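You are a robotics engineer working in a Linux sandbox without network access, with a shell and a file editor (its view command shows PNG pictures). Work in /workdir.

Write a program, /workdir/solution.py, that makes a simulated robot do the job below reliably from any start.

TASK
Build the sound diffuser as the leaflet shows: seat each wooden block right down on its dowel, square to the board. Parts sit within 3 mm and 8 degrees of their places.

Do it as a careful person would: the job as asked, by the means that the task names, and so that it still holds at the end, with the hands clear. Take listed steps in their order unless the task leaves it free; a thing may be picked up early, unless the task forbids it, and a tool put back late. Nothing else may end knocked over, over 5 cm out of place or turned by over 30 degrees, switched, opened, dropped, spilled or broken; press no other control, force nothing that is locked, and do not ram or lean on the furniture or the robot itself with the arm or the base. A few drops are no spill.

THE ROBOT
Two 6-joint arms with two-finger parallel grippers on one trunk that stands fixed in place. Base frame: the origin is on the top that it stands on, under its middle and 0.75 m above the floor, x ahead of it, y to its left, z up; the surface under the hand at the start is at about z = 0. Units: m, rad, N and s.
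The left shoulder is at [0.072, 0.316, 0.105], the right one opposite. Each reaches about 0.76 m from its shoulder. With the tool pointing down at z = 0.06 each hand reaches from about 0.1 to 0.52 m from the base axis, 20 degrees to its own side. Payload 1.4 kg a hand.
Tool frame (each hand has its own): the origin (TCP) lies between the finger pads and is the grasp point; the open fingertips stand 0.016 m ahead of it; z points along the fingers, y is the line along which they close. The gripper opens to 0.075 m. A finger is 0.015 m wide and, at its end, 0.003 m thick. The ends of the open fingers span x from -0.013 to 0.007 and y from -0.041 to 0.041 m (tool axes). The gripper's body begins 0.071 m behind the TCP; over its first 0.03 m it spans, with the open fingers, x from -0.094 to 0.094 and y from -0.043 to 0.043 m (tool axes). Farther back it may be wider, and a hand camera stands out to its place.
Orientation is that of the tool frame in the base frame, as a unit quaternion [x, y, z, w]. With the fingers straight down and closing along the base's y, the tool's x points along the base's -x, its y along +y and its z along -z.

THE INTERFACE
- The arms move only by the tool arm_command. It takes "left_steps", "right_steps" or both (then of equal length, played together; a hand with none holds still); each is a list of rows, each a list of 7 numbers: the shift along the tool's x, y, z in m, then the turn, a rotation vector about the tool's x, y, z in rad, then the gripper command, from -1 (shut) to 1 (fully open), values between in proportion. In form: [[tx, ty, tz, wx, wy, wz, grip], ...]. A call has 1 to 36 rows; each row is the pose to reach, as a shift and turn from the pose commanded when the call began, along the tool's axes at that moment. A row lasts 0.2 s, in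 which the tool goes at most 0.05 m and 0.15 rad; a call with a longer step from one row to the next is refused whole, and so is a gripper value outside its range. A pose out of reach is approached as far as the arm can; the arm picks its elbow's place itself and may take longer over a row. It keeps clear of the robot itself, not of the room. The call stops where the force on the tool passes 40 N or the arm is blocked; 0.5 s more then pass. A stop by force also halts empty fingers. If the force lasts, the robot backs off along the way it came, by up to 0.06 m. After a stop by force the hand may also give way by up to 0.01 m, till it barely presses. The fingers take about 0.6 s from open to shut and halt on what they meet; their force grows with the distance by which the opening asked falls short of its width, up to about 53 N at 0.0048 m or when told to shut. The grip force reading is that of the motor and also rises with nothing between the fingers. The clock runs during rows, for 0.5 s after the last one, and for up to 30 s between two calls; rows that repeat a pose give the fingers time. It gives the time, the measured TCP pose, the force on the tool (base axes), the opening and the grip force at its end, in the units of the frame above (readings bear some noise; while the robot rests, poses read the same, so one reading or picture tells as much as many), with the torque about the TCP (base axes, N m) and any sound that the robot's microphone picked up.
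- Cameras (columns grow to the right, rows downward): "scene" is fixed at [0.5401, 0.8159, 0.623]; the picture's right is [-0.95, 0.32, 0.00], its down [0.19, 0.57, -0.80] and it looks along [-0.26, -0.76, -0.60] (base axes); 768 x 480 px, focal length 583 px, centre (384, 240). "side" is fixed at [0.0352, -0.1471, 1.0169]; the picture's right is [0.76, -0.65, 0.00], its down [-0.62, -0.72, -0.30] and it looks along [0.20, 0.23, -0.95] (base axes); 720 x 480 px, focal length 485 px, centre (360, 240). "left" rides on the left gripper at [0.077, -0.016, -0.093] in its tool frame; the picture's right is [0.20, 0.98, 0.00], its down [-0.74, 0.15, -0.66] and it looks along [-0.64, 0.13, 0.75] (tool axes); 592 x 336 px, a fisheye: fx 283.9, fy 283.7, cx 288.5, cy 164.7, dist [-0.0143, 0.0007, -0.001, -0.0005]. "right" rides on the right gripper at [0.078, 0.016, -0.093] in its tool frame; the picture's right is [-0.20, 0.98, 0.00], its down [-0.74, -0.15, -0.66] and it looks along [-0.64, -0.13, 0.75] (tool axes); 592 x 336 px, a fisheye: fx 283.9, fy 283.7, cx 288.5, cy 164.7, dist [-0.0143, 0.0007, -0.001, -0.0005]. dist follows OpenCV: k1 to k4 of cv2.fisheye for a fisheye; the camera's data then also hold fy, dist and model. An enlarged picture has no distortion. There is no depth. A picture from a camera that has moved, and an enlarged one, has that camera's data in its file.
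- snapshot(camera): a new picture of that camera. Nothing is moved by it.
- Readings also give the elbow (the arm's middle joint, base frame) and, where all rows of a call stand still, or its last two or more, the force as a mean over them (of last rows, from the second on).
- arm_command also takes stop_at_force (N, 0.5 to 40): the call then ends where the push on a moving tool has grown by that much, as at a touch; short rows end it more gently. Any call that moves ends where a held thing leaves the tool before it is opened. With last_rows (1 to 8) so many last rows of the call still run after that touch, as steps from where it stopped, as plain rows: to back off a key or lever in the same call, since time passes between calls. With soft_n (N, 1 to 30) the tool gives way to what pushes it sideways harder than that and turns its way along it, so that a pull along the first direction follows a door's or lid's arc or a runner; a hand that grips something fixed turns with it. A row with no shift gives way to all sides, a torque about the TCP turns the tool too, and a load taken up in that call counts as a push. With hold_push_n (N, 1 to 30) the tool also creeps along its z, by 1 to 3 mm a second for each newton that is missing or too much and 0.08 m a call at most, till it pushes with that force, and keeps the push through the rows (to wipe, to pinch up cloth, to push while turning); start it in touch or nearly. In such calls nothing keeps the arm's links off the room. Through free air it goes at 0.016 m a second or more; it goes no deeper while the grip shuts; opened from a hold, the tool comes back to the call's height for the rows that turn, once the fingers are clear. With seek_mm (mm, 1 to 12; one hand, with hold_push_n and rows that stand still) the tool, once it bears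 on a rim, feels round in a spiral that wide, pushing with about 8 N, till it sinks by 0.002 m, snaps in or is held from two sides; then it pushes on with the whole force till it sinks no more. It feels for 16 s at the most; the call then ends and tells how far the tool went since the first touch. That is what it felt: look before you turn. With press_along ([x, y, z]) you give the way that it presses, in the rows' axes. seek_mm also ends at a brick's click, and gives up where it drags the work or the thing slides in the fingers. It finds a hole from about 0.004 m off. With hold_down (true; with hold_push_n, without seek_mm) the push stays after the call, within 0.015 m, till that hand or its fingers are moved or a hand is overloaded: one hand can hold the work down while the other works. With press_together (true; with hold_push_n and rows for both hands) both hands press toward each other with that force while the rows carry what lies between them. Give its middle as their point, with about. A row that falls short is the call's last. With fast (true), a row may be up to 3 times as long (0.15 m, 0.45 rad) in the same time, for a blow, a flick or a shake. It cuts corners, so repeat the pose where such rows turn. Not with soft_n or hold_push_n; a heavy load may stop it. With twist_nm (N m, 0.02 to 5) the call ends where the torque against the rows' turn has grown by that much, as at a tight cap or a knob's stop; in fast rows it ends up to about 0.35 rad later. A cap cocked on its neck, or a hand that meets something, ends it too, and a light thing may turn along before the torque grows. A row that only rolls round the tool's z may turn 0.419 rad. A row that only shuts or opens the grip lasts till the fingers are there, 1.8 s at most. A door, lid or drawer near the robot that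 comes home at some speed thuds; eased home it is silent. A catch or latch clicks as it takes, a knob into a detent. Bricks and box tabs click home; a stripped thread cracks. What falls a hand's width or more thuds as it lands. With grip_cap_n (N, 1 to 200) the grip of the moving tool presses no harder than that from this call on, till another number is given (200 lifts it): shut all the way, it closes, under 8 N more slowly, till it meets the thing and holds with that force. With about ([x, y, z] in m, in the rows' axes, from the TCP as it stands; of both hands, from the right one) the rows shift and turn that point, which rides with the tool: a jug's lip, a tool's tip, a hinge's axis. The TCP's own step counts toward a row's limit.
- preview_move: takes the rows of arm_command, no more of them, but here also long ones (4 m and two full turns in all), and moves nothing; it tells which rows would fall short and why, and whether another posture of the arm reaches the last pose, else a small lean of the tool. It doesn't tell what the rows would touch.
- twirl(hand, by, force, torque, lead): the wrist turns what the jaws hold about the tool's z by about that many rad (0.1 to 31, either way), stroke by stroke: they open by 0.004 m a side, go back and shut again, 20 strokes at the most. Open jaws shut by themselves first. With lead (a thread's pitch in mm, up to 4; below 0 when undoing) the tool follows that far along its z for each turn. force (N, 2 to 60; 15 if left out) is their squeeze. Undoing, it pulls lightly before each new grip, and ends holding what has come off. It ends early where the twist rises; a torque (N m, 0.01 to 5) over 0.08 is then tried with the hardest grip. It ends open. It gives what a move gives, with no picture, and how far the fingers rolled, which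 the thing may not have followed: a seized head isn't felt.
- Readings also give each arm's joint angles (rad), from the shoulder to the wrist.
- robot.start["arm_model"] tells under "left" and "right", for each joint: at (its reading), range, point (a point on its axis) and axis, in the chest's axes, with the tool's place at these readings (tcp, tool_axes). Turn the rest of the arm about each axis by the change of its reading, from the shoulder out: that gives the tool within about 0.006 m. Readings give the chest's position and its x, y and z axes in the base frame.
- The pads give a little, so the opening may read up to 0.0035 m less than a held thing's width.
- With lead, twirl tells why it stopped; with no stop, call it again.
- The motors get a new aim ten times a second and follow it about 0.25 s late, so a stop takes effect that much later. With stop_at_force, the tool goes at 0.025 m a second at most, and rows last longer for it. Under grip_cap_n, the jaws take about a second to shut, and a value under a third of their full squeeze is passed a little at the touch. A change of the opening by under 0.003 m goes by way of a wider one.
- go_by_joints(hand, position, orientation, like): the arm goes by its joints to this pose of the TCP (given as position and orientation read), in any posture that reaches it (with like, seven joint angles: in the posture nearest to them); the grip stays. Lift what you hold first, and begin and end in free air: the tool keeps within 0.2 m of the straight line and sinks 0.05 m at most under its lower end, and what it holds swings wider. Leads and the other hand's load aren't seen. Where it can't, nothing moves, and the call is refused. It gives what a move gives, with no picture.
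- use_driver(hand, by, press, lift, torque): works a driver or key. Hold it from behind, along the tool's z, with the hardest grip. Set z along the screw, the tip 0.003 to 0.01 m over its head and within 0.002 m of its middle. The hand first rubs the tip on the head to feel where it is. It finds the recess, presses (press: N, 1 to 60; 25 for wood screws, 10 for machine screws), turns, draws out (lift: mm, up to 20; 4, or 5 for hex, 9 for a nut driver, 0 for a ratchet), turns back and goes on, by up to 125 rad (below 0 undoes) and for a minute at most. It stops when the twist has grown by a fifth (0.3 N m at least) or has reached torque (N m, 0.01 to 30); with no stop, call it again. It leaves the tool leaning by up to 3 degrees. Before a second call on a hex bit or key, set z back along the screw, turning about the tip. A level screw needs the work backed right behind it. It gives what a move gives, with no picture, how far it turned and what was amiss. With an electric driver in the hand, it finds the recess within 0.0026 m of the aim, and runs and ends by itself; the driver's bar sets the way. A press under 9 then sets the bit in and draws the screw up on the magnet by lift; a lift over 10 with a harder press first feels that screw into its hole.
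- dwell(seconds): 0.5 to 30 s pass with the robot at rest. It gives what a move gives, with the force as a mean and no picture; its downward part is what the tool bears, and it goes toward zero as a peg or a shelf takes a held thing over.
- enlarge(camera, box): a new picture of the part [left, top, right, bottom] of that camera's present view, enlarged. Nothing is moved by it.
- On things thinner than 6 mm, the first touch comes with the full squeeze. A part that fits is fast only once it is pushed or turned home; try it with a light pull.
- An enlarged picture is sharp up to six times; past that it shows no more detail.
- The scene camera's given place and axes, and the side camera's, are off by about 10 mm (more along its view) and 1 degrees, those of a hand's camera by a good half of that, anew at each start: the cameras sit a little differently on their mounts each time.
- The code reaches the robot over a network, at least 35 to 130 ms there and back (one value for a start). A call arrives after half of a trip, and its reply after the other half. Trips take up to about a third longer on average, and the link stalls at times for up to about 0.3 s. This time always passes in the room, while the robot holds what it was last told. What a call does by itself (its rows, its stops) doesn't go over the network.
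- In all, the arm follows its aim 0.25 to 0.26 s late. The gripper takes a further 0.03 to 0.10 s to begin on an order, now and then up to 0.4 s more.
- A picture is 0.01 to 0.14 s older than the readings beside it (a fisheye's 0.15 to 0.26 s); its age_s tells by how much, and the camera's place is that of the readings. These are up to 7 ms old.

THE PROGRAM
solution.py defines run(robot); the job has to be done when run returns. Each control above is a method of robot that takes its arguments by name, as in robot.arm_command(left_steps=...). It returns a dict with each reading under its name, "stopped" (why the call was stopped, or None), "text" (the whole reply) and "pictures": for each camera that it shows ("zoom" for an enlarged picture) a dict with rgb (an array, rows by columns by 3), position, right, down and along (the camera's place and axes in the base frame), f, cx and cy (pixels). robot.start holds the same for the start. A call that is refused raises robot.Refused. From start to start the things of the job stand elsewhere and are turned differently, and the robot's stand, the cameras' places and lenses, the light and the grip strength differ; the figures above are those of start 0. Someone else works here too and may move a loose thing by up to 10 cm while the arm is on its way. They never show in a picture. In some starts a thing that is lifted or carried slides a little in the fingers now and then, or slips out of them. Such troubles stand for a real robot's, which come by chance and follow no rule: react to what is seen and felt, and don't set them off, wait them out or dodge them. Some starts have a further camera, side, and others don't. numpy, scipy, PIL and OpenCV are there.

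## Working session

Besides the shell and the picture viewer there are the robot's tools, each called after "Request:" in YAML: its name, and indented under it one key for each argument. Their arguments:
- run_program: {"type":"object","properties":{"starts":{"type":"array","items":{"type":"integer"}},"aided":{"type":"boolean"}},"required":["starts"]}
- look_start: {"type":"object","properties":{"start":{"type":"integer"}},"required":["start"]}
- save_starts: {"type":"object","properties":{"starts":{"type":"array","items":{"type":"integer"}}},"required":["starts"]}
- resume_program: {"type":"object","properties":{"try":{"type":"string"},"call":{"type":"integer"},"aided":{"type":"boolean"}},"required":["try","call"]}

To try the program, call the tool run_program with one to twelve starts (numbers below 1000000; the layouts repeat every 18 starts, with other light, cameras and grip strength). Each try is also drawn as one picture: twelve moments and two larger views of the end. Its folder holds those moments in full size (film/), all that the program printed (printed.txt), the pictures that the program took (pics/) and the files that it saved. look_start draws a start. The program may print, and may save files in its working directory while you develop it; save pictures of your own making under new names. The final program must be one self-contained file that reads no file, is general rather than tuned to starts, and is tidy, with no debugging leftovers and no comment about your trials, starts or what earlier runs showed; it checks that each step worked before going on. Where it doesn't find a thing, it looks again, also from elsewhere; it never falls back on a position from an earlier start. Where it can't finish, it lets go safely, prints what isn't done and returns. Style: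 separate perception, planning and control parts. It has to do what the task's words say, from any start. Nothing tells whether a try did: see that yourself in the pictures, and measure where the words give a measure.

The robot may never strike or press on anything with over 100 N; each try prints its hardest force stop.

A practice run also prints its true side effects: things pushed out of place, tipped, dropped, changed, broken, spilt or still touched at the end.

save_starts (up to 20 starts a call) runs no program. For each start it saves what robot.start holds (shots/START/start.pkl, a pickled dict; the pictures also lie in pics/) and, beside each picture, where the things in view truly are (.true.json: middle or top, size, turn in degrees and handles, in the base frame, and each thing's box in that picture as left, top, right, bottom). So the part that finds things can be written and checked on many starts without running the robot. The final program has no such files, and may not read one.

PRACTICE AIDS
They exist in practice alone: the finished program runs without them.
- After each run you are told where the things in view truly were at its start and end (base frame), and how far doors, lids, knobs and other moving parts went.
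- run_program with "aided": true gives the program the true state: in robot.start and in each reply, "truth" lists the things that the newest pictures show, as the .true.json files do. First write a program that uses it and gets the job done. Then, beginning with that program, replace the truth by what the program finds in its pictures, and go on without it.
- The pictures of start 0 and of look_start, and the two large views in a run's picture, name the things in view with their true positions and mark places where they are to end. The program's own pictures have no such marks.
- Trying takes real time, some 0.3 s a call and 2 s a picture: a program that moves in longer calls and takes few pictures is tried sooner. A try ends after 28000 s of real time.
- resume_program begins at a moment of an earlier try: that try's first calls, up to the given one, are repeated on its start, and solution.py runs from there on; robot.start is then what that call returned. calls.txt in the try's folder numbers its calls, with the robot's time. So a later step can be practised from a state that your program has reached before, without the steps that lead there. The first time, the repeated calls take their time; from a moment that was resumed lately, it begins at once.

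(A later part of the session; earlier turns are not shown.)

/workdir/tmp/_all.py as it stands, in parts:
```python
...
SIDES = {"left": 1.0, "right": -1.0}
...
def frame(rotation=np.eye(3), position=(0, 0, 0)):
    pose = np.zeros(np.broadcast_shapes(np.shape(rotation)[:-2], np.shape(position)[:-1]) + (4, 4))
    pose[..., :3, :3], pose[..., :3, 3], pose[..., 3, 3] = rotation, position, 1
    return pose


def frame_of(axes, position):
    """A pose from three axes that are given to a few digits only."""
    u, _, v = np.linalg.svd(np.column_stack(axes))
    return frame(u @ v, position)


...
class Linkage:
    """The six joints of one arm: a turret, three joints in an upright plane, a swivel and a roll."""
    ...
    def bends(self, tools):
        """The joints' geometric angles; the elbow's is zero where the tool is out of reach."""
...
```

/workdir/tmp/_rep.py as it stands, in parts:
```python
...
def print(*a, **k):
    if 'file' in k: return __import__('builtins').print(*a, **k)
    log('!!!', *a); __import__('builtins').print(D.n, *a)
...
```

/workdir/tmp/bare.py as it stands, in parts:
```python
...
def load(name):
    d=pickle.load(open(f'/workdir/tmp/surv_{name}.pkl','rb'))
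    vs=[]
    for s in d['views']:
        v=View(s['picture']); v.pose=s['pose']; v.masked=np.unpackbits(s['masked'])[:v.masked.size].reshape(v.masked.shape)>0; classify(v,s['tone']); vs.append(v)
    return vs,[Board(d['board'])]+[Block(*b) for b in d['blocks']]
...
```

View /workdir/tmp/a.png

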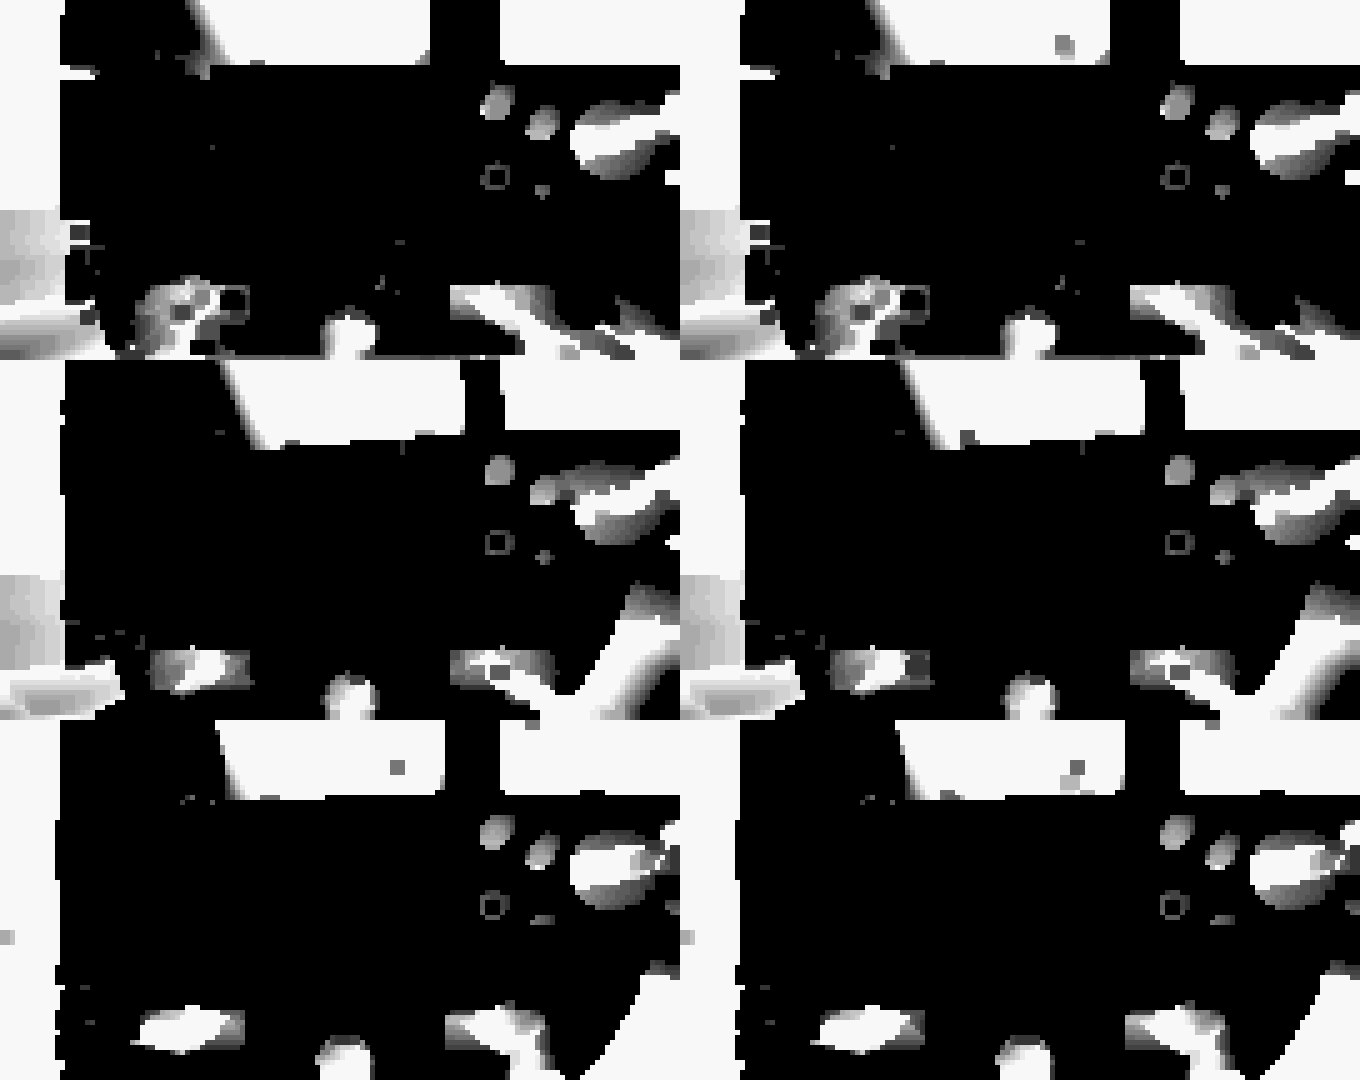

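```bash
cd /workdir && grep -h "cmd\|!!!" runs/013_start32/log.txt | cut -c1-210 | head -40; echo; grep -h "cmd\|!!!" runs/013_start23/log.txt | cut -c1-210 | head -40
```

```text
[89 205s] !!! the right hand met something beside the short block
[127 272s] !!! the left hand met something beside the short block
[145 309s] !!! injected drop
[177 381s]    cmd r 7 [ 2.6  0.1  8.3 -0.1  0.1 -0.1] {'stop_at_force': 15} F [-4.2 -1.1 16.6] w 39.1 stopped in row 6 (right hand): the force on the tool passed its limit at 43 N (the readings are from after t
[177 381s] !!! the medium block met something over the table
[185 394s]    cmd r 6 [ 3.2 -0.5  7.1 -0.1  0.5  0. ] {'stop_at_force': 15} F [-2.3 -1.5 18.2] w 39.1 stopped in row 6 (right hand): the force on the tool passed its limit at 40 N (the readings are from after t
[185 394s] !!! the medium block met something over the table
[198 417s]    cmd r 6 [ 2.5  2.2  5.5 -0.3  0.4  0.3] {'stop_at_force': 15} F [-2.1  0.6 18.1] w 39.1 stopped in row 5 (right hand): the force on the tool passed its limit at 46 N (the readings are from after t
[198 417s] !!! the medium block met something over the table
[296 583s] !!! injected drop
[415 810s] !!! there is no free way for the left arm
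[424 830s]    cmd l 4 [-10.7   1.4   5.8  -0.3  -1.7  -2. ] {} F [-7.9 -4.4 16.1] w 39.1 stopped in row 3 (left hand): the force on the tool passed its limit at 54 N (the readings are from after the stop) (hand
[425 831s]    cmd l 4 [-11.6   0.8   7.1  -0.9  -2.2  -2.8] {} F [-6.9 -4.  13.1] w 39.1 stopped in row 3 (left hand): the force on the tool passed its limit at 45 N (the readings are from after the stop) (hand
[426 833s]    cmd l 4 [-11.6   0.    7.7  -0.5  -2.1  -2.9] {} F [-8.6 -3.7 13. ] w 39.1 stopped in row 4 (left hand): the force on the tool passed its limit at 42 N (the readings are from after the stop) (hand
[427 834s]    cmd l 4 [-11.7  -0.3   8.1  -0.2  -2.1  -3. ] {} F [-8.3 -5.2 11.1] w 39.1 stopped in row 4 (left hand): the force on the tool passed its limit at 41 N (the readings are from after the stop) (hand
[428 835s]    cmd l 4 [-11.6   0.    7.7  -0.7  -2.2  -3.1] {} F [-6.5 -2.8 13.9] w 39.1 stopped in row 4 (left hand): the force on the tool passed its limit at 42 N (the readings are from after the stop) (hand
[429 837s]    cmd l 12 [-15.8   0.1  11.6  -0.4  -1.7  -3. ] {'stop_at_force': 15} F [-6.5 -4.1 11.4] w 39.1 stopped in row 6 (left hand): the force on the tool changed by as much as was asked (hand on the robo
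[429 837s] !!! the medium block met something over the table
[570 1149s] !!! injected drop
[639 1270s] !!! injected drop
[717 1404s] !!! injected drop
[786 1531s] !!! Not done: no longest block in row 1, column 3.

[130 272s] !!! injected drop
[198 376s] !!! injected drop
[371 712s] !!! injected drop
[438 834s] !!! the long block does not go onto its dowel
[463 877s] !!! injected drop
[585 1117s] !!! injected drop
[730 1411s] !!! there is no free way for the left arm
[744 1431s] !!! the long block met something over the table
[923 1752s] !!! All thirteen blocks are seated.
```

```bash
cd /workdir && cat > tmp/ang.py <<'E'
import sys; sys.path.insert(0,'/workdir/dev')
from lib import *
rows=[]
for f in sorted(glob.glob('/workdir/runs/01[013]_*/rec.pkl')+glob.glob('/workdir/runs/009_*/rec.pkl')):
    try: start,rec=pickle.load(open(f,'rb'))
    except Exception as e: print(f,e); continue
    L={s:Linkage(start['arm_model'][s],frame_of(start['chest axes'],start['chest position'])) for s in SIDES}
    for n,(name,k,r) in enumerate(rec):
        if name!='arm_command': continue
        s='left' if 'left_steps' in k else 'right'
        T=frame(Rotation.from_quat(r[s+'_orientation']).as_matrix(),r[s+'_position'])
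        b=L[s].bends(T)
        rows.append((f.split('/')[3],n+1,s,b,T,r['stopped'],'stop_at_force' in k,r[s+'_grip_width']))
    del rec
pickle.dump(rows,open('/workdir/tmp/ang.pkl','wb'))
print(L['left'].limits,L['left'].base,L['left'].zeros,L['left'].signs,L['left'].links,L['left'].shoulder,L['left'].wrist)
for r in rows:
    if r[5] and not r[6]: print(r[0],r[1],r[2],r[3].round(2),r[4][:3,3],r[5][:70])
E
python3 tmp/ang.py
```

```text
[[-2.583  3.019]
 [-1.536  2.059]
 [ 0.035  3.054]
 [-1.536  1.536]
 [ 0.035  3.107]
 [-2.059  2.059]] [0.06 0.3 ] [-0.     0.     0.239 -0.24   1.571  0.   ] [-1.  1.  1.  1.  1.  1.] [0.264 0.252 0.074] [0.02  0.105] [-0.044  0.    -0.166]
010_start35 148 right [-0.06  0.25  1.52  0.98  0.15  0.36] [ 0.447 -0.315  0.074] stopped in row 6 (right hand): the held thing left the tool; the comma
013_start32 424 left [-2.26 -0.01  2.22  1.47  0.65 -0.82] [0.095 0.144 0.073] stopped in row 3 (left hand): the force on the tool passed its limit a
013_start32 425 left [-2.26 -0.02  2.22  1.47  0.65 -0.82] [0.095 0.143 0.074] stopped in row 3 (left hand): the force on the tool passed its limit a
013_start32 426 left [-2.26 -0.02  2.22  1.47  0.65 -0.83] [0.094 0.143 0.074] stopped in row 4 (left hand): the force on the tool passed its limit a
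013_start32 427 left [-2.26 -0.01  2.22  1.47  0.65 -0.83] [0.095 0.143 0.074] stopped in row 4 (left hand): the force on the tool passed its limit a
013_start32 428 left [-2.26 -0.02  2.22  1.46  0.65 -0.83] [0.095 0.143 0.073] stopped in row 4 (left hand): the force on the tool passed its limit a
```

```bash
cd /workdir && python3 - <<'E'
import pickle,numpy as np
np.set_printoptions(precision=2,suppress=True,linewidth=200)
rows=pickle.load(open('tmp/ang.pkl','rb'))
for r in rows:
    if r[5] and ('013' in r[0] or 'robot' in r[5]): print(r[0],r[1],r[2],r[3],r[4][:3,3].round(3),r[5][12:170])
print()
lo=[r for r in rows if r[4][2,3]<.11 and r[6] and not r[0].startswith('013')]
B=np.array([r[3]*[1 if r[2]=='left' else -1,1,1,1,1,1] for r in lo])
print(len(B)); print(np.percentile(B,[0,1,5,50,95,99,100],axis=0))
for r in sorted(lo,key=lambda r:-abs(r[3][0]))[:40:3]: print(r[0],r[1],r[2],r[3],r[4][:3,3].round(3))
for r in sorted(lo,key=lambda r:-abs(r[3][2]))[:40:3]: print(r[0],r[1],r[2],r[3],r[4][:3,3].round(3))
E
sed -n '/^\[11[0-9] /,/^\[130 /p' runs/013_start32/log.txt | cut -c1-200; grep -n "^\[\(7[0-9]\|8[0-9]\|9[0-9]\) " runs/013_start32/log.txt | cut -c1-220
```

```text
013_start30 636 right [0.68 0.42 1.38 1.32 0.07 1.46] [ 0.37 -0.09  0.05] ow 4 (right hand): the force on the tool changed by as much as was asked; the commanded pose now lies on the row's line, as far along as the tool got
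013_start30 643 right [0.69 0.42 1.37 1.34 0.06 1.46] [ 0.37 -0.09  0.05] ow 4 (right hand): the force on the tool changed by as much as was asked; the commanded pose now lies on the row's line, as far along as the tool got
013_start30 650 right [0.68 0.42 1.38 1.32 0.06 1.46] [ 0.37 -0.09  0.05] ow 4 (right hand): the force on the tool changed by as much as was asked; the commanded pose now lies on the row's line, as far along as the tool got
013_start30 657 right [0.68 0.43 1.37 1.34 0.06 1.45] [ 0.37 -0.09  0.05] ow 4 (right hand): the force on the tool changed by as much as was asked; the commanded pose now lies on the row's line, as far along as the tool got
013_start30 664 right [0.69 0.42 1.37 1.33 0.06 1.46] [ 0.37 -0.09  0.05] ow 4 (right hand): the force on the tool changed by as much as was asked; the commanded pose now lies on the row's line, as far along as the tool got
013_start30 671 right [0.68 0.42 1.37 1.32 0.06 1.46] [ 0.37 -0.09  0.05] ow 4 (right hand): the force on the tool changed by as much as was asked; the commanded pose now lies on the row's line, as far along as the tool got
013_start30 678 right [0.68 0.42 1.38 1.31 0.06 1.46] [ 0.37 -0.09  0.05] ow 4 (right hand): the force on the tool changed by as much as was asked; the commanded pose now lies on the row's line, as far along as the tool got
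013_start30 685 right [0.68 0.42 1.38 1.32 0.07 1.46] [ 0.37 -0.09  0.05] ow 4 (right hand): the force on the tool changed by as much as was asked; the commanded pose now lies on the row's line, as far along as the tool got
013_start30 692 right [0.69 0.42 1.38 1.31 0.05 1.45] [ 0.37 -0.09  0.05] ow 4 (right hand): the force on the tool changed by as much as was asked; the commanded pose now lies on the row's line, as far along as the tool got
013_start30 825 right [ 0.73 -0.68  2.35  0.98 -0.97 -1.  ] [ 0.27 -0.27  0.1 ] ow 6 (right hand): the force on the tool changed by as much as was asked; the commanded pose now lies on the row's line, as far along as the tool got
013_start30 1029 left [-0.61  0.2   1.26  1.43  0.17  0.52] [0.35 0.11 0.15] ow 12 (left hand): the force on the tool changed by as much as was asked; the commanded pose now lies on the row's line, as far along as the tool got
013_start32 177 right [ 0.01 -0.26  2.06  0.97  0.02 -0.02] [ 0.3  -0.29  0.06] ow 6 (right hand): the force on the tool passed its limit at 43 N (the readings are from after the stop); the commanded pose is now the measured one
013_start32 185 right [-0.07 -0.18  1.99  1.32  0.37  1.64] [ 0.28 -0.3   0.06] ow 6 (right hand): the force on the tool passed its limit at 40 N (the readings are from after the stop); the commanded pose is now the measured one
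013_start32 198 right [ 0.11 -0.19  1.99  1.33 -0.35 -1.7 ] [ 0.28 -0.29  0.06] ow 5 (right hand): the force on the tool passed its limit at 46 N (the readings are from after the stop); the commanded pose is now the measured one
013_start32 424 left [-2.26 -0.01  2.22  1.47  0.65 -0.82] [0.1  0.14 0.07] ow 3 (left hand): the force on the tool passed its limit at 54 N (the readings are from after the stop) (hand on the robot's body); the commanded pose is now 
013_start32 425 left [-2.26 -0.02  2.22  1.47  0.65 -0.82] [0.1  0.14 0.07] ow 3 (left hand): the force on the tool passed its limit at 45 N (the readings are from after the stop) (hand on the robot's body); the commanded pose is now 
013_start32 426 left [-2.26 -0.02  2.22  1.47  0.65 -0.83] [0.09 0.14 0.07] ow 4 (left hand): the force on the tool passed its limit at 42 N (the readings are from after the stop) (hand on the robot's body); the commanded pose is now 
013_start32 427 left [-2.26 -0.01  2.22  1.47  0.65 -0.83] [0.1  0.14 0.07] ow 4 (left hand): the force on the tool passed its limit at 41 N (the readings are from after the stop) (hand on the robot's body); the commanded pose is now 
013_start32 428 left [-2.26 -0.02  2.22  1.46  0.65 -0.83] [0.1  0.14 0.07] ow 4 (left hand): the force on the tool passed its limit at 42 N (the readings are from after the stop) (hand on the robot's body); the commanded pose is now 
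013_start32 429 left [-2.26 -0.01  2.21  1.47  0.65 -0.84] [0.09 0.14 0.07] ow 6 (left hand): the force on the tool changed by as much as was asked (hand on the robot's body); the commanded pose now lies on the row's line, as far alon

435
[[-1.69 -0.71  0.58  0.56 -0.67 -1.88]
 [-1.48 -0.59  0.69  0.81 -0.5  -1.77]
 [-1.24 -0.41  0.89  0.94 -0.35 -1.3 ]
 [-0.51  0.23  1.52  1.23  0.05  0.23]
 [ 0.32  0.69  2.17  1.46  0.32  1.33]
 [ 0.73  0.76  2.33  1.53  0.51  1.69]
 [ 1.1   0.99  2.39  1.58  0.78  1.79]]
009_start31 47 left [-1.69 -0.46  2.18  1.44  0.32  1.76] [0.05 0.14 0.06]
009_start31 90 left [-1.5   0.43  1.33  0.94 -0.19 -0.32] [ 0.07 -0.14  0.06]
009_start28 66 left [-1.45  0.7   0.87  1.36  0.02  0.34] [ 0.1  -0.15  0.06]
009_start31 265 left [-1.36  0.56  1.02  1.23  0.01  0.11] [ 0.15 -0.14  0.09]
010_start29 96 left [-1.33  0.61  1.12  1.19 -0.25 -0.8 ] [ 0.15 -0.13  0.04]
010_start29 48 right [1.28 0.99 0.58 1.08 0.74 0.94] [0.14 0.28 0.04]
009_start33 106 left [-1.25 -0.29  2.1   1.09  0.12  0.37] [0.13 0.1  0.06]
010_start25 70 left [-1.24  0.39  1.49  1.   -0.01  0.1 ] [ 0.18 -0.06  0.03]
009_start26 215 left [-1.21 -0.24  1.85  1.27 -0.19 -0.56] [0.13 0.08 0.11]
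010_start22 193 left [-1.19  0.32  1.37  1.4  -0.35 -1.49] [ 0.18 -0.04  0.08]
010_start20 91 right [1.18 0.71 0.89 1.27 0.03 0.03] [0.23 0.13 0.06]
009_start26 49 left [-1.16  0.49  1.21  1.55 -0.3  -1.88] [ 0.2  -0.05  0.06]
010_start29 116 left [-1.14  0.27  1.53  1.04 -0.17 -0.45] [ 0.21 -0.04  0.06]
010_start29 114 left [-1.13  0.22  1.49  1.14 -0.17 -0.46] [ 0.21 -0.03  0.09]
010_start22 45 left [-0.79 -0.66  2.39  1.19  0.19  0.7 ] [0.15 0.21 0.03]
010_start18 95 left [ 1.1  -0.5   2.33  1.29 -0.02  1.07] [0.15 0.39 0.03]
010_start22 43 left [-0.82 -0.71  2.3   1.33  0.19  0.72] [0.14 0.21 0.06]
009_start26 99 left [-0.09 -0.59  2.26  1.36  0.11  0.66] [0.18 0.28 0.06]
010_start22 95 left [ 0.02 -0.38  2.25  1.31 -0.2  -1.85] [0.23 0.31 0.03]
010_start20 71 left [-0.94 -0.32  2.23  1.11  0.24  0.92] [0.17 0.16 0.03]
009_start33 84 right [-0.49 -0.28  2.2   1.05  0.23  0.93] [ 0.24 -0.39  0.03]
010_start20 48 right [ 0.35 -0.26  2.18  1.31  0.31  1.6 ] [ 0.22 -0.23  0.03]
010_start25 47 left [ 0.5  -0.22  2.16  1.03 -0.26 -0.72] [0.25 0.39 0.03]
009_start28 49 left [-0.91 -0.24  2.16  0.95  0.18  0.72] [0.2  0.12 0.03]
010_start20 69 left [-0.98 -0.37  2.15  1.25  0.24  0.96] [0.16 0.16 0.05]
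010_start35 89 left [-1.09 -0.34  2.14  1.15  0.24  0.71] [0.16 0.14 0.05]
010_start29 137 left [ 0.26 -0.47  2.12  1.5   0.01 -0.93] [0.17 0.37 0.08]
009_start33 106 left [-1.25 -0.29  2.1   1.09  0.12  0.37] [0.13 0.1  0.06]
[112 248s]    load True 53 0.94 change [-0.   0.2  0.  -0.1 -0.  -0. ] vs plan [-0.8  0.3 -2.2 -0.1 -0.2  0.3]
[112 248s] look l ok moved [-0.8 -1.1 -0.2 -0.1  0.  -0.1] short@(2, 2) [-0.4  0.3 20.7] [ 0.  -0.1 -0.3] 
[115 252s]    load True 53 0.92 change [-0.  -0.  -0.  -0.   0.   0.1] vs plan [-0.8  0.3 -2.2 -0.1 -0.1  0.3]
[115 252s] look l ok moved [-0.2 -0.3 -0.1  0.   0.   0. ] short@(2, 2) [ 0.1  0.1 20.2] [-0.1 -0.3 -0.1] 
[120 261s] look l ok moved [ 0.8  1.   0.2  0.1 -0.   0.1]  
[120 261s] --- SEATED short@(2, 2) [ 0.2 -0.   0.2] [-0.   0.1 -0.1]
[120 261s] === TAKE left short [ 163.8 -211.     0. ] [ 0.   0.  -1.5] tilt 26  to (3, 0) strain 0.4 heading -0
[124 268s] look l ok moved [-1.6  0.8 -0.3  0.2  0.1 -0. ]  
[126 270s] look l ok moved [ 0.5  0.2 -0.  -0.  -0.   0. ]  
[127 272s] !!! the left hand met something beside the short block
[128 274s] === TAKE right short [ 163.8 -211.9   -0. ] [-0.  -0.  -0.9] tilt 10  to (3, 0) strain 1.4 heading 180
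[135 292s] look r ok moved [ 2.1 -0.4 -1.2  0.2 -0.3 -0.2]  
[137 295s] look r ok moved [-0.2  0.2 -0.4  0.1 -0.   0.1]  
[139 297s] look r ok moved [ 0.1 -0.1  0.  -0.1 -0.   0. ]  
[141 299s]    load True 51 1.00 change [ 0.1  0.2 -0.  -0.  -0.   0.1] vs plan [-0.4  0.2 -0.2 -0.2  0.2 -0. ]
[141 299s] look r ok moved [ 0.1  0.1 -0.1  0.  -0.   0. ] short [ 164.1 -210.8    0. ] [-0.  -0.  -1.4] 
[142 302s] --- seat [array([ 0. ,  0. , 35.7]), array([ 0. ,  0. , 20.7]), array([ 0. ,  0. , 20.7])]
[144 306s]    truth short wooden block [ 253. -164.   95.] yaw 141.0 tilt 5
[145 309s] @@@ DROPPED short from [ 273.9 -131.5  112.5] tilt 3
[145 309s] !!! injected drop
[152 320s] look r ok moved [-1.1 -0.4  1.1 -0.   0.2  0. ]  lost:['short']
[157 335s] look r ok moved [ 0.4  1.  -0.4 -0.  -0.   0.2]  lost:['short']
[160 343s] look r ok moved [-0.2 -1.1  1.1  0.1 -0.2 -0.2]  lost:['short']
[160 343s] find_fallen short 5 views 2s (array([ 256.7, -127.7,   15. ]), [-0.0, -0.0, -1.0], 'rests', True, [-0.0, np.float64(0.19), np.float64(0.32), np.float64(0.7), np.float64(0.44)], [0.0, 0.0, 0
[160 343s]    way up short 0.00 
[160 343s]    way up short 0.00 
[160 343s]    way up short 0.00 
[160 343s]    way up short 0.00 
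[160 343s]    way up short 0.00 
[160 343s] === TAKE right medium [ 292.2 -186.9    0. ] [ -0.    0.  -21.3] tilt 18  to [ 300. -290.] strain 0.0 heading 0
[164 362s]    way up short 0.00 
[164 362s] look r ok moved [-0.2 -1.  -1.  -0.2  0.1 -0.2]  
[166 365s]    way up short 0.00 
[166 365s] look r ok moved [-0.1 -0.1  0.1  0.  -0.  -0. ]  
[168 367s]    way up short 0.00 
[168 367s] look r ok moved [-0.2  0.4 -0.2  0.  -0.1  0.1]  
[170 369s]    load True 63 0.98 change [0.2 0.3 0.1 0.  0.  0.1] vs plan [ 0.1  0.3 -0.8  0.2  0.   0.1]
[170 369s]    way up short 0.58 FLIPPED
[170 369s] look r ok moved [-0.3  0.5 -0.1  0.   0.   0.1] medium [ 291.8 -186.8   -0.1] [  0.    0.  -21.1] 
[173 376s]    truth medium wooden block [ 304. -292.   53.] yaw -90.0 tilt 0
[174 376s]    load True 63 0.83 change [ 0.1 -0.  -0.   0.1  0.   0. ] vs plan [ 0.2  0.3 -0.8  0.2  0.   0.1]
[174 376s] look r ok moved [-0.3  0.5 -0.5  0.2  0.2  0.1] medium [ 299.5 -288.4   25.5] [-0.1  0.   0.6] 
[177 381s]    cmd r 7 [ 2.6  0.1  8.3 -0.1  0.1 -0.1] {'stop_at_force': 15} F [-4.2 -1.1 16.6] w 39.1 stopped in row 6 (right hand): the force on the tool passed its limit at 43 N (the readings are fr
[177 381s] !!! the medium block met something over the table
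[179 383s]    load True 63 0.97 change [ 0.3  0.1 -0.6 -0.2  2.4  0.1] vs plan [ 0.5  0.3 -1.4  0.   2.4  0.1]
[179 383s] look r ok moved [ 0.  -0.4 -0.3 -0.   0.  -0.1] medium [ 296.3 -290.3   26.5] [ 2.6 -0.1  0.3] 
[182 389s]    load True 63 0.95 change [ 0.  -0.   0.1  0.   0.   0.1] vs plan [ 0.5  0.3 -1.4  0.   2.4  0.2]
[182 389s] look r ok moved [ 0.6 -0.7  0.5 -0.1 -0.1 -0.1] medium [ 279.2 -289.9   25.2] [-0.   0.3  0.1] 
[185 394s]    cmd r 6 [ 3.2 -0.5  7.1 -0.1  0.5  0. ] {'stop_at_force': 15} F [-2.3 -1.5 18.2] w 39.1 stopped in row 6 (right hand): the force on the tool passed its limit at 40 N (the readings are fr
[185 394s] !!! the medium block met something over the table
[187 396s]    load True 63 0.92 change [ 0.4  0.  -0.1 -0.   0.   0. ] vs plan [ 0.9  0.3 -1.5  0.   2.4  0.2]
[187 396s] look r ok moved [-0.  -0.2 -0.1  0.  -0.   0. ] medium [ 276.6 -289.4   26.9] [ 0.6 -0.1 -0. ] 
[191 408s]    load True 63 1.00 change [ 0.1  0.1  0.  -0.   0.  -0.1] vs plan [ 0.9  0.4 -1.5  0.   2.4  0.1]
[191 408s] look r UNLOCATED moved [ 0.1  0.7  0.5  0.1 -0.   0. ] medium [ 280.2 -289.1   25. ] [-0.  -0.1  0.8] 
[198 417s]    cmd r 6 [ 2.5  2.2  5.5 -0.3  0.4  0.3] {'stop_at_force': 15} F [-2.1  0.6 18.1] w 39.1 stopped in row 5 (right hand): the force on the tool passed its limit at 46 N (the readings are fr
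[198 417s] !!! the medium block met something over the table
[200 419s]    load True 63 0.98 change [ 0.   0.  -0.1  0.  -0.   0.1] vs plan [ 1.   0.4 -1.6  0.1  2.4  0.2]
[200 419s] look r UNLOCATED moved [ 0.  0.  0.  0. -0.  0.] medium [ 277.5 -291.6   27.4] [0.2 0.4 0.3] 
[203 424s]    load True 63 0.87 change [-0.  -0.1  0.1 -0.   0.   0.1] vs plan [ 0.9  0.4 -1.5  0.   2.4  0.3]
[203 424s] look r ok moved [-0.   0.1 -0.7 -0.   0.2  0. ] medium [ 258.2 -249.6   25.2] [  0.2  -0.2 -30.2] 
[209 431s] look r ok moved [-0.1 -0.1  0.2 -0.1 -0.   0. ]  
[209 431s] === TAKE right long [222.5 -83.5   0. ] [  0.    0.  -18.8] tilt 18  to [ 440. -390.] strain 0.0 heading -90
[213 441s] look r ok moved [ 0.1 -0.   0.7 -0.1 -0.1 -0.1]  
[215 443s] look r ok moved [-0.2  0.1  0.1 -0.   0.  -0. ]  
[217 446s] look r ok moved [ 0.  -0.2 -0.2  0.  -0.1  0. ]  
[219 448s]    load True 70 0.93 change [-0.2  0.1 -0.1  0.2 -0.   0. ] vs plan [-0.1  0.1 -0.7  0.4  0.3  0. ]
[219 448s] look r ok moved [-0.1  0.1 -0.2 -0.  -0.   0. ] long [222.  -83.1   0.2] [ -0.2   0.1 -19. ] 
[222 459s]    truth long wooden block [ 414. -171.  204.] yaw 15.0 tilt 16
[223 464s]    truth long wooden block [ 447. -379.   70.] yaw -89.0 tilt 23
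[224 464s]    load False 70 0.06 change [0. 0. 0. 0. 0. 0.] vs plan [-0.1  0.1 -0.7  0.4  0.3  0. ]
[224 464s] look r UNLOCATED moved [ 0.1  0.1 -0.   0.2 -0.   0. ] long [ 440.9 -389.6   25.7] [-0.2 -0.1  0.7] 
[228 471s]    truth long wooden block [ 445. -363.   40.] yaw -90.0 tilt 0
[230 473s] look r UNLOCATED moved [ 0.  0. -0.  0. -0.  0.]  
[230 473s] === TAKE left short [ 256.9 -127.2    0. ] [ -0.   -0.  -19.6] tilt 10  to (3, 0) strain 0.7 heading -0
[237 492s] look l ok moved [ 1.1  0.4  0.1  0.2 -0.   0.1]  
[239 494s] look l ok moved [-0.2  0.   0.1  0.1 -0.  -0.1]  
[241 497s] look l ok moved [-0.3 -0.  -0.1 -0.   0.1 -0. ]  
[243 498s]    load True 33 0.97 change [ 0.1  0.5 -0.  -0.2 -0.   0.3] vs plan [ 0.1  0.5 -0.1 -0.4 -0.2 -0.2]
[243 498s] look l ok moved [ 0.  -0.  -0.1  0.  -0.1  0. ] short [ 257.9 -127.2   -0. ] [ -0.2   0.1 -19.3] 
[244 500s] --- seat [array([ 0. ,  0. , 35.7]), array([ 0. ,  0. , 20.7]), array([ 0. ,  0. , 20.7])]
[247 511s]    truth short wooden block [307. 140.  68.] yaw -92.0 tilt 1
[248 511s]    load True 56 0.96 change [-0.1 -0.1  0.  -0.2 -0.   0.5] vs plan [ 0.   0.5 -0.1 -0.7 -0.2  0.3]
[248 511s] look l ok moved [-0.7 -0.9 -0.  -0.3  0.1 -0.2] short@(3, 0) [-0.4 -1.2 34.8] [ 0.4 -0.3 -0.7] 
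[252 516s]    load True 56 0.98 change [ 0. -0. -0.  0. -0.  0.] vs plan [ 0.1  0.5 -0.2 -0.6 -0.2  0.4]
[252 516s] look l ok moved [ 0.5  0.9  0.1 -0.  -0.   0.2] short@(3, 0) [-0.1 -0.5 20.7] [-0.1  0.  -0.1] 
[257 525s]    way up short 1.58 
[257 525s] look l ok moved [-0.   0.4 -0.3  0.   0.   0.1]  
[257 525s] --- SEATED short@(3, 0) [-0.2  0.  -0.2] [-0.   0.1 -1.1]
[257 525s] === TAKE left medium [290.4 -95.7   0. ] [ -0.    0.  -25.9] tilt 18  to (0, 1) strain 0.0 heading -0
[260 529s] look l ok moved [ 0.1 -0.2  0.3  0.   0.  -0.1]  
[262 532s] look l ok moved [-1.  -0.8 -0.1 -0.  -0.  -0.2]  
[264 534s] look l ok moved [-0.3 -0.2 -0.1  0.1  0.  -0. ]  
[266 536s]    load True 67 0.81 change [-0.2  0.1  0.3 -0.  -0.   0.1] vs plan [ 0.2  0.1 -0.6  0.1  0.2 -0.4]
< truncated lines 151-446 >
...18.35 
[591 1186s]    way up medium 15.64 
[591 1186s] look l ok moved [0.9 1.1 0.1 0.2 0.1 0.1] long@(0, 0) [-0.2 12.5 36. ] [-0.3 -0.  -0. ] 
[595 1192s]    load True 72 0.93 change [ 0.1  0.  -0.  -0.   0.  -0. ] vs plan [-0.7  0.2 -1.6  0.1 -0.   0.2]
[595 1192s]    way up medium 16.36 
[595 1192s] look l ok moved [ 0.2  0.4  0.1  0.  -0.   0. ] long@(0, 0) [-0.4  0.2 20.2] [-0.   0.  -0.2] 
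[600 1201s]    way up medium 17.07 
[600 1201s]    way up long 7.04 
[600 1201s] look l ok moved [-0.6 -0.9  0.3 -0.  -0.  -0.1]  
[600 1201s] --- SEATED long@(0, 0) [ 0.3 -0.1 -0.2] [ 0.  -0.  -0.4]
[600 1201s] === TAKE left long [468.3 235.9   0. ] [-0.   0.   3.2] tilt 18  to (1, 2) strain 0.0 heading -0
[603 1204s]    way up short 18.35 
[603 1204s]    way up medium 17.07 
[603 1204s]    way up long 0.69 
[603 1204s]    way up long 7.04 
[603 1204s] look l ok moved [ 0.2 -0.1 -0.1 -0.  -0.  -0. ]  
[605 1206s]    way up short 18.35 
[605 1206s]    way up medium 17.07 
[605 1206s]    way up long 1.37 
[605 1206s]    way up long 7.04 
[605 1206s] look l ok moved [-0.1  0.9 -0.   0.   0.1  0.1]  
[607 1209s]    way up short 18.35 
[607 1209s]    way up medium 17.07 
[607 1209s]    way up long 1.37 
[607 1209s] look l ok moved [ 0.2  0.  -0.3 -0.1 -0.1  0. ]  
[609 1211s]    load True 28 1.00 change [ 0.2  0.1  0.2 -0.1  0.  -0. ] vs plan [ 0.5  0.1  0.6  0.   0.1 -0. ]
[609 1211s]    way up short 18.35 
[609 1211s]    way up medium 17.07 
[609 1211s] look l ok moved [-0.2 -0.3  0.1  0.1 -0.   0. ] long [468.5 235.3  -0.3] [-0.  -0.   2.9] 
[610 1213s] --- seat [array([ 11.9, -12.1,  35.7]), array([ 4. , -4. , 20.7]), array([ 0. ,  0. , 20.7])]
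[612 1217s]    truth long wooden block [435. 137. 165.] yaw -39.0 tilt 7
[613 1222s]    truth long wooden block [402.  46.  93.] yaw 0.0 tilt 0
[614 1222s]    load True 74 0.88 change [ 0.2  0.  -0.1 -0.1  0.   0. ] vs plan [ 0.6  0.1  0.5 -0.   0.1  0. ]
[614 1222s]    way up medium 17.83 
[614 1222s]    way up long 7.49 
[614 1222s] look l ok moved [-0.5 -0.8 -0.2 -0.  -0.  -0.2] long@(1, 2) [ 11.9 -12.   35.2] [-0.2  0.  -0.2] 
[617 1227s]    load True 60 0.87 change [-0.1 -0.   0.1  0.  -0.  -0.1] vs plan [ 0.5  0.1  0.6 -0.   0.1 -0. ]
[617 1227s]    way up medium 18.61 
[617 1227s]    way up long 7.49 
[617 1227s] look l ok moved [-0.4 -0.5 -0.3  0.  -0.  -0.1] long@(1, 2) [-0.1  0.4 21.2] [ 0.2 -0.1  0.3] 
[622 1237s]    way up medium 19.37 
[622 1237s]    way up long 7.49 
[622 1237s]    way up long 2.07 
[622 1237s] look l ok moved [ 0.6  0.9  0.1  0.  -0.   0.1]  
[622 1237s] --- SEATED long@(1, 2) [ 0.  -0.1 -0.3] [ 0.2  0.  -0.2]
[622 1237s] === TAKE right long [400.8 -70.1   0. ] [  0.    0.  -29.1] tilt 18  to (2, 3) strain 0.0 heading -0
[629 1254s] look r ok moved [ 0.  -0.2  0.3  0.2  0.  -0. ]  
[631 1256s] look r ok moved [-0.5  1.  -0.2  0.1 -0.   0.1]  
[633 1258s] look r ok moved [-0.1  0.2 -0.3 -0.   0.1  0.1]  
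[635 1260s]    load True 70 0.97 change [ 0.2  0.2  0.1 -0.   0.   0. ] vs plan [ 0.4  0.2 -0.7  0.1  0.3  0.3]
[635 1260s] look r ok moved [ 0.1 -0.1 -0.  -0.  -0.  -0. ] long [400.8 -70.1  -0.2] [ -0.   -0.  -29.2] 
[636 1266s] --- seat [array([ 11.9, -12.1,  35.7]), array([ 4. , -4. , 20.7]), array([ 0. ,  0. , 20.7])]
[639 1270s] @@@ DROPPED long from [394.1 -56.2 105.6] tilt -17
[639 1270s] !!! injected drop
[640 1271s]    truth long wooden block [399. -77.  40.] yaw -123.0 tilt 0
[642 1273s]    way up short 19.18 
[642 1273s]    way up medium 20.16 
[643 1273s]    way up short 19.18 
[643 1273s]    way up medium 21.16 
[643 1273s]    way up long 8.49 
[643 1273s]    way up long 3.07 
[646 1279s] look r ok moved [-0.1 -0.4  0.4 -0.1  0.  -0.1]  
[646 1279s] === TAKE right long [ 438.9 -360.8    0. ] [0.  0.  1.2] tilt 18  to (2, 3) strain 0.0 heading -0
[649 1285s] look r ok moved [ 0.3 -0.1 -0.   0.  -0.1 -0. ]  
[651 1287s] look r ok moved [ 0.  -0.  -0.3  0.1  0.  -0. ]  
[653 1289s] look r ok moved [ 0.  -0.   0.  -0.1  0.   0. ]  
[655 1291s]    load True 70 0.83 change [-0.   0.5  0.1 -0.2 -0.   0. ] vs plan [ 0.9  0.5 -0.9 -0.5  0.1  0. ]
[655 1291s] look r UNLOCATED moved [ 0. -0.  0.  0. -0. -0.] long [ 439.3 -361.2   -0.1] [-0.2  0.   0.1] 
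[656 1294s] --- seat [array([ 11.9, -12.1,  35.7]), array([ 4. , -4. , 20.7]), array([ 0. ,  0. , 20.7])]
[658 1298s]    truth long wooden block [425. -98. 191.] yaw -16.0 tilt 14
[659 1302s]    truth long wooden block [361.   5.  93.] yaw 0.0 tilt 0
[660 1302s]    load True 61 0.89 change [ 0.1  0.   0.   0.2 -0.  -0. ] vs plan [ 1.   0.5 -0.8 -0.3  0.1 -0. ]
[660 1302s]    way up medium 21.75 
[660 1302s]    way up long 8.49 
[660 1302s]    way up long 3.63 
[660 1302s]    way up long 0.49 
[660 1302s] look r ok moved [ 0.5 -0.   0.2  0.   0.1 -0.1] long@(2, 3) [ 11.6 -13.1  35. ] [-0.1 -0.1 -0.2] 
[664 1309s]    load True 43 0.79 change [ 0. -0. -0. -0.  0.  0.] vs plan [ 1.   0.5 -0.9 -0.3  0.1  0. ]
[664 1309s]    way up medium 22.32 
[664 1309s]    way up long 8.49 
[664 1309s]    way up long 0.49 
[664 1309s] look r ok moved [-0.7  0.7 -0.2 -0.1  0.   0.1] long@(2, 3) [-0.   0.6 19.9] [ 0.  -0.3 -0.2] 
[668 1316s]    load True 44 0.91 change [-0.   0.1  0.  -0.1 -0.  -0. ] vs plan [ 1.   0.6 -0.8 -0.4  0.1  0. ]
[668 1316s]    way up medium 22.90 
[668 1316s]    way up long 8.49 
[668 1316s]    way up long 0.49 
[668 1316s] look r ok moved [-0.3  0.5  0.  -0.   0.   0.1] long@(2, 3) [-0.4 -0.4 21.1] [ 0.  -0.2 -0.1] 
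[673 1327s]    way up medium 23.46 
[673 1327s]    way up long 8.49 
[673 1327s]    way up long 0.49 
[673 1327s] look r ok moved [ 0.5 -0.7  0.1  0.1 -0.  -0.1]  
[673 1327s] --- SEATED long@(2, 3) [ 0.2  0.1 -0. ] [ 0.1  0.  -0.1]
[673 1327s] === TAKE right long [395.  -73.5   0. ] [  0.   -0.  -33.5] tilt 18  to (3, 1) strain 0.0 heading 90
[676 1331s]    way up long 1.15 
[676 1331s] look r ok moved [-0.6  0.4  0.1  0.1  0.   0.1]  
[678 1333s]    way up long 1.82 
[678 1333s] look r ok moved [ 0.  -0.   0.2  0.   0.  -0.1]  
[680 1335s]    way up long 2.46 
[680 1335s] look r ok moved [ 0.1  0.1 -0.2  0.  -0.  -0. ]  
[682 1337s]    load True 69 0.97 change [-0.2  0.3 -0.1 -0.  -0.   0.1] vs plan [-0.5  0.3 -0.3 -0.1  0.  -0.2]
[682 1337s] look r ok moved [ 0.  -0.  -0.2 -0.  -0.   0. ] long [394.8 -73.7   0.1] [ -0.1  -0.  -33.5] 
[683 1342s] --- seat [array([-12.1, -11.9,  35.7]), array([-4. , -4. , 20.7]), array([ 0. ,  0. , 20.7])]
[685 1348s]    truth long wooden block [369.  42. 172.] yaw -62.0 tilt 13
[686 1353s]    truth long wooden block [297.  88.  95.] yaw -1.0 tilt 0
[687 1353s]    load True 69 0.84 change [-0.  -0.   0.1  0.1 -0.  -0. ] vs plan [-0.5  0.3 -0.2 -0.1  0.  -0.2]
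[687 1353s]    way up medium 23.46 
[687 1353s]    way up long 8.49 
[687 1353s]    way up long 4.24 
[687 1353s] look r ok moved [ 0.8 -0.9  0.6 -0.1 -0.1 -0. ] long@(3, 1) [-11.2 -11.5  36.6] [-0.  -0.1 -0.2] 
[690 1358s]    load True 69 0.84 change [ 0.1  0.  -0.1 -0.1  0.   0.1] vs plan [-0.4  0.3 -0.3 -0.1  0.  -0.1]
[690 1358s]    way up long 8.49 
[690 1358s]    way up long 4.89 
[690 1358s] look r ok moved [-0.7  0.7 -0.1  0.  -0.1  0.1] long@(3, 1) [-0.2 -0.3 20.1] [ 0.1 -0.1  0.1] 
[696 1365s]    load True 69 0.81 change [-0.1 -0.   0.1  0.1 -0.   0. ] vs plan [-0.5  0.3 -0.2 -0.   0.  -0.1]
[696 1365s]    way up long 8.49 
[696 1365s]    way up long 5.55 
[696 1365s] look r ok moved [-0.3  0.1 -0.1  0.   0.   0.1] long@(3, 1) [ 0.4  0.4 22.3] [-0.2 -0.1 -0.1] 
[701 1374s]    way up long 8.49 
[701 1374s]    way up long 6.19 
[701 1374s]    way up long 3.07 
[701 1374s] look r ok moved [ 0.  -0.1 -0.1 -0.  -0.   0. ]  
[701 1374s] --- SEATED long@(3, 1) [ 0.2  0.  -0.2] [ 0.1  0.2 -0.2]
[701 1374s] === TAKE left longest [395.4 369.2   0. ] [ 0.  -0.  16.8] tilt 26  to (0, 2) strain 0.1 heading -0
[707 1389s] look l ok moved [ 0.   1.1  0.7 -0.1 -0.1  0.3]  
[709 1391s] look l ok moved [-0.1 -0.8 -0.2 -0.1 -0.  -0.1]  
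[711 1394s] look l ok moved [ 0.1 -0.3 -0.3  0.1 -0.1 -0. ]  
[713 1395s]    load True 69 0.83 change [ 0.2  0.5  0.1 -0.3  0.   0.2] vs plan [ 0.5  0.5  0.1 -0.4  0.  -0.2]
[713 1395s] look l ok moved [ 0.1 -0.2 -0.2 -0.1  0.  -0. ] longest [394.7 368.8  -0.1] [ 0.1 -0.3 17. ] 
[714 1398s] --- seat [array([ 11.9, -12.1,  35.7]), array([ 4. , -4. , 20.7]), array([ 0. ,  0. , 20.7])]
[716 1403s]    truth longest wooden block [454.  53. 199.] yaw -91.0 tilt 14
[717 1404s]    truth longest wooden block [505. -33.  27.] yaw -168.0 tilt 90
[717 1404s] @@@ DROPPED longest from [438.   50.4 247.9] tilt 14
[717 1404s] !!! injected drop
[719 1406s]    way up medium 24.31 
[719 1406s]    way up long 7.06 
[719 1406s]    way up long 3.97 
[720 1406s]    way up long 4.97 
[723 1412s]    way up short 19.84 
[723 1412s]    way up medium 24.99 
[723 1412s]    way up long 7.68 
[723 1412s]    way up long 5.62 
[723 1412s] look l ok moved [ 0.7 -0.2 -0.2 -0.1  0.2 -0. ]  lost:['longest']
[726 1417s]    way up medium 24.99 
[726 1417s]    way up long 7.68 
[726 1417s]    way up long 6.25 
[726 1417s] look l ok moved [-0.4 -0.   0.6 -0.  -0.1 -0. ]  lost:['longest']
[729 1423s]    way up short 20.57 
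[729 1423s]    way up long 9.08 
[729 1423s]    way up long 8.30 
[729 1423s]    way up long 6.25 
[729 1423s] look l ok moved [ 0.7  0.9 -0.2  0.2 -0.   0.1]  lost:['longest']
[729 1423s] find_fallen longest 5 views 3s (array([502. , -29.4,  26.1]), [-0.2, 0.98, -0.01], 'rests', np.False_, [np.float64(0.41), np.float64(0.36), np.float64(0.67), np.float64(0.64), np.float64(0
[729 1423s]    way up longest 0.00 
[729 1423s]    way up longest 0.00 
[729 1423s]    way up longest 0.00 
[729 1423s]    way up longest 0.00 
[729 1423s]    way up longest 0.00 
[729 1423s] === TAKE right longest [465.5 -98.4   0. ] [0.  0.  4.2] tilt 18  to (1, 3) strain 0.5 heading -0
[735 1444s]    way up longest 0.00 
[735 1444s] look r ok moved [ 1.  -1.2 -0.1  0.   0.  -0.3]  
[737 1446s]    way up longest 0.00 
[737 1446s] look r ok moved [-0.2  0.2  0.2  0.  -0.   0.1]  
[739 1448s]    way up longest 0.00 
[739 1448s] look r ok moved [-0.8  0.7 -0.1  0.  -0.   0.1]  
[742 1451s]    load True 76 0.96 change [ 0.1 -0.2 -0.1  0.1  0.  -0.1] vs plan [ 0.4 -0.2 -0.9  0.5 -0.2  0.1]
[742 1451s]    way up longest 0.00 
[742 1451s] look r ok moved [ 0.2 -0.1 -0.1 -0.  -0.  -0.1] longest [464.6 -98.1   0. ] [-0.   0.2  3.8] 
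[743 1454s] --- seat [array([ 11.9, -12.1,  35.7]), array([ 4. , -4. , 20.7]), array([ 0. ,  0. , 20.7])]
[745 1456s]    truth longest wooden block [403.   6. 106.] yaw 90.0 tilt 0
[746 1456s]    load True 63 0.98 change [-0. -0.  0. -0. -0. -0.] vs plan [ 0.4 -0.2 -0.9  0.5 -0.2  0.1]
[746 1456s]    way up long 9.53 
[746 1456s]    way up long 9.06 
[746 1456s] look r ok moved [ 1.2 -0.1 -0.1  0.   0.1 -0.1] longest@(1, 3) [ 12.4 -11.4  35.5] [-0.2 -0.   0.2] 
[750 1461s]    load True 42 0.95 change [ 0.1  0.1 -0.   0.   0.  -0. ] vs plan [ 0.5 -0.  -0.9  0.5 -0.2  0.1]
[750 1461s]    way up long 9.96 
[750 1461s]    way up long 9.77 
[750 1461s] look r ok moved [-0.2  0.4 -0.4 -0.   0.1  0.1] longest@(1, 3) [-0.4  0.1 19.4] [ 0.1  0.1 -0. ] 
[752 1463s]    load True 42 0.88 change [-0.1 -0.  -0.  -0.1 -0.   0.1] vs plan [ 0.5 -0.1 -0.9  0.4 -0.2  0.2]
[752 1463s]    way up long 10.39 
[752 1463s]    way up long 10.48 
[752 1463s] look r ok moved [-0.2  0.3 -0.  -0.   0.   0.1] longest@(1, 3) [-0.4  0.  20.6] [ 0.1 -0.2 -0.1] 
[757 1472s]    way up long 10.81 
[757 1472s]    way up long 11.15 
[757 1472s] look r ok moved [ 0.2 -0.5  0.5 -0.  -0.  -0.1]  
[757 1472s] --- SEATED longest@(1, 3) [0.1 0.1 0. ] [ 0.   0.  -0.3]
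[757 1472s] === TAKE left longest [474.4 305.    0. ] [ 0.  -0.  24.8] tilt 18  to (2, 1) strain 0.0 heading -0
[763 1490s] look l ok moved [-0.6 -0.3  0.8 -0.  -0.  -0.1]  
[765 1492s] look l ok moved [ 0.  -0.1 -0.   0.  -0.  -0. ]  
[767 1495s] look l ok moved [-0.  -0.1 -0.2  0.  -0.1 -0. ]  
[769 1497s]    load True 75 1.00 change [-0.   0.1 -0.   0.1 -0.  -0. ] vs plan [ 0.5  0.1  0.2 -0.1 -0.2 -0.4]
[769 1497s] look l UNLOCATED moved [-0. -0. -0. -0.  0. -0.] longest [474.6 304.4   0. ] [-0.1  0.1 24.5] 
[770 1499s] --- seat [array([12.1, 11.9, 75.7]), array([ 4. ,  4. , 60.7]), array([ 0. ,  0. , 60.7])]
[772 1504s]    truth longest wooden block [359. 112. 146.] yaw -91.0 tilt 0
[773 1504s]    load True 75 0.85 change [ 0.  -0.   0.1  0.1  0.   0. ] vs plan [ 0.5  0.1  0.3 -0.  -0.2 -0.4]
[773 1504s]    way up long 11.77 
[773 1504s]    way up longest 0.00 
[773 1504s] look l ok moved [-0.2  0.4 -0.2  0.   0.1  0. ] longest@(2, 1) [10.6 11.3 75.4] [-0.2  0.  -0.5] 
[776 1508s]    load True 63 0.81 change [ 0.   0.  -0.1 -0.  -0.  -0. ] vs plan [ 0.5  0.1  0.2 -0.  -0.2 -0.4]
[776 1508s]    way up longest 0.00 
[776 1508s] look l ok moved [ 0.2  0.1 -0.1  0.   0.  -0. ] longest@(2, 1) [ 0.5  0.3 61.2] [-0.1 -0.1  0.2] 
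[778 1512s]    load True 45 0.82 change [ 0.1  0.  -0.1 -0.   0.  -0. ] vs plan [ 0.6  0.2  0.1 -0.1 -0.2 -0.5]
[778 1512s] look l ok moved [-0.3 -0.4 -0.3  0.  -0.  -0.1] longest@(2, 1) [ 0.5  0.2 21. ] [-0.1  0.  -0. ] 
[783 1520s]    way up long 7.16 
[783 1520s] look l ok moved [ 0.2  0.4 -0.  -0.   0.   0.1]  
[783 1520s] --- SEATED longest@(2, 1) [ 0.1  0.  -0. ] [ 0.1 -0.   0.2]
[786 1531s] !!! Not done: no longest block in row 1, column 3.
[786 1531s] END short@(1, 1) [-0.1  0.2  0.3] [0.  0.  0.2] 
[786 1531s] END short@(2, 2) [0.3 0.3 0.4] [-0.   0.3 -0. ] 
[786 1531s] END short@(3, 0) [0.2 0.3 0.3] [-0.   0.2 -0.7] 
[786 1531s] END medium@(0, 1) [0.  0.2 0.1] [ 0.3  0.3 -0.3] 
[786 1531s] END medium@(2, 0) [-0.1 -0.2  0.2] [ 0.1  0.2 -0.4] 
[786 1531s] END medium@(3, 3) [0.2 0.  0.1] [0.  0.1 0.4] 
[786 1531s] END long@(0, 0) [ 0.6 -0.2 -0.1] [ 0.2  0.2 -0.2] 
[786 1531s] END long@(1, 2) [ 0.4 -0.1 -0.2] [ 0.1 -0.  -0.5] 
[786 1531s] END long@(2, 3) [0.5 0.4 0.1] [-0.1 -0.1  0.2] 
[786 1531s] END long@(3, 1) [ 0.  -0.1  0. ] [ 0.1  0.3 -0.6] 
[786 1531s] END longest [513.6 -81.7  25.9] [-11.8  56.1  12.9] 
[786 1531s] END longest@(1, 3) [ 0.2 -0.1 -0. ] [ 0.2 -0.1 -0.1] 
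[786 1531s] END longest@(2, 1) [ 0.1  0.  -0. ] [ 0.1 -0.   0.2] 
[786 1531s] real time 1521 cpu 334
14:[73 170s]    load True 56 0.80 change [-0.   0.1  0.   0.  -0.   0. ] vs plan [-0.1  0.1  0.2 -0.2  0.  -0.1]
15:[73 170s] look l ok moved [ 0.1 -0.1  0.  -0.1  0.1 -0.1] short@(1, 1) [ 0.1  0.1 20.5] [-0.1 -0.3  0.2] 
16:[78 178s] look l ok moved [-0.1  0.1 -0.2  0.1  0.  -0. ]  
17:[78 178s] --- SEATED short@(1, 1) [-0.2 -0.1  0.1] [ 0.  -0.   0.2]
18:[78 178s] === TAKE right short [172.4 271.2   0. ] [ 0.   0.  14.1] tilt 34  to (2, 2) strain 0.9 heading 90
19:[86 201s] look r ok moved [ 4.5 -0.3 -1.8 -0.7 -0.3 -0.2]  
20:[88 203s] look r ok moved [ 0.2 -0.1 -0.2  0.   0.  -0. ]  
21:[89 205s] !!! the right hand met something beside the short block
22:[90 206s] === TAKE left short [172.4 272.5   0. ] [ 0.   0.  13.8] tilt 10  to (2, 2) strain 1.9 heading -90
23:[98 230s] look l ok moved [ 0.1 -1.  -0.  -0.2 -0.2  0.1]  
```

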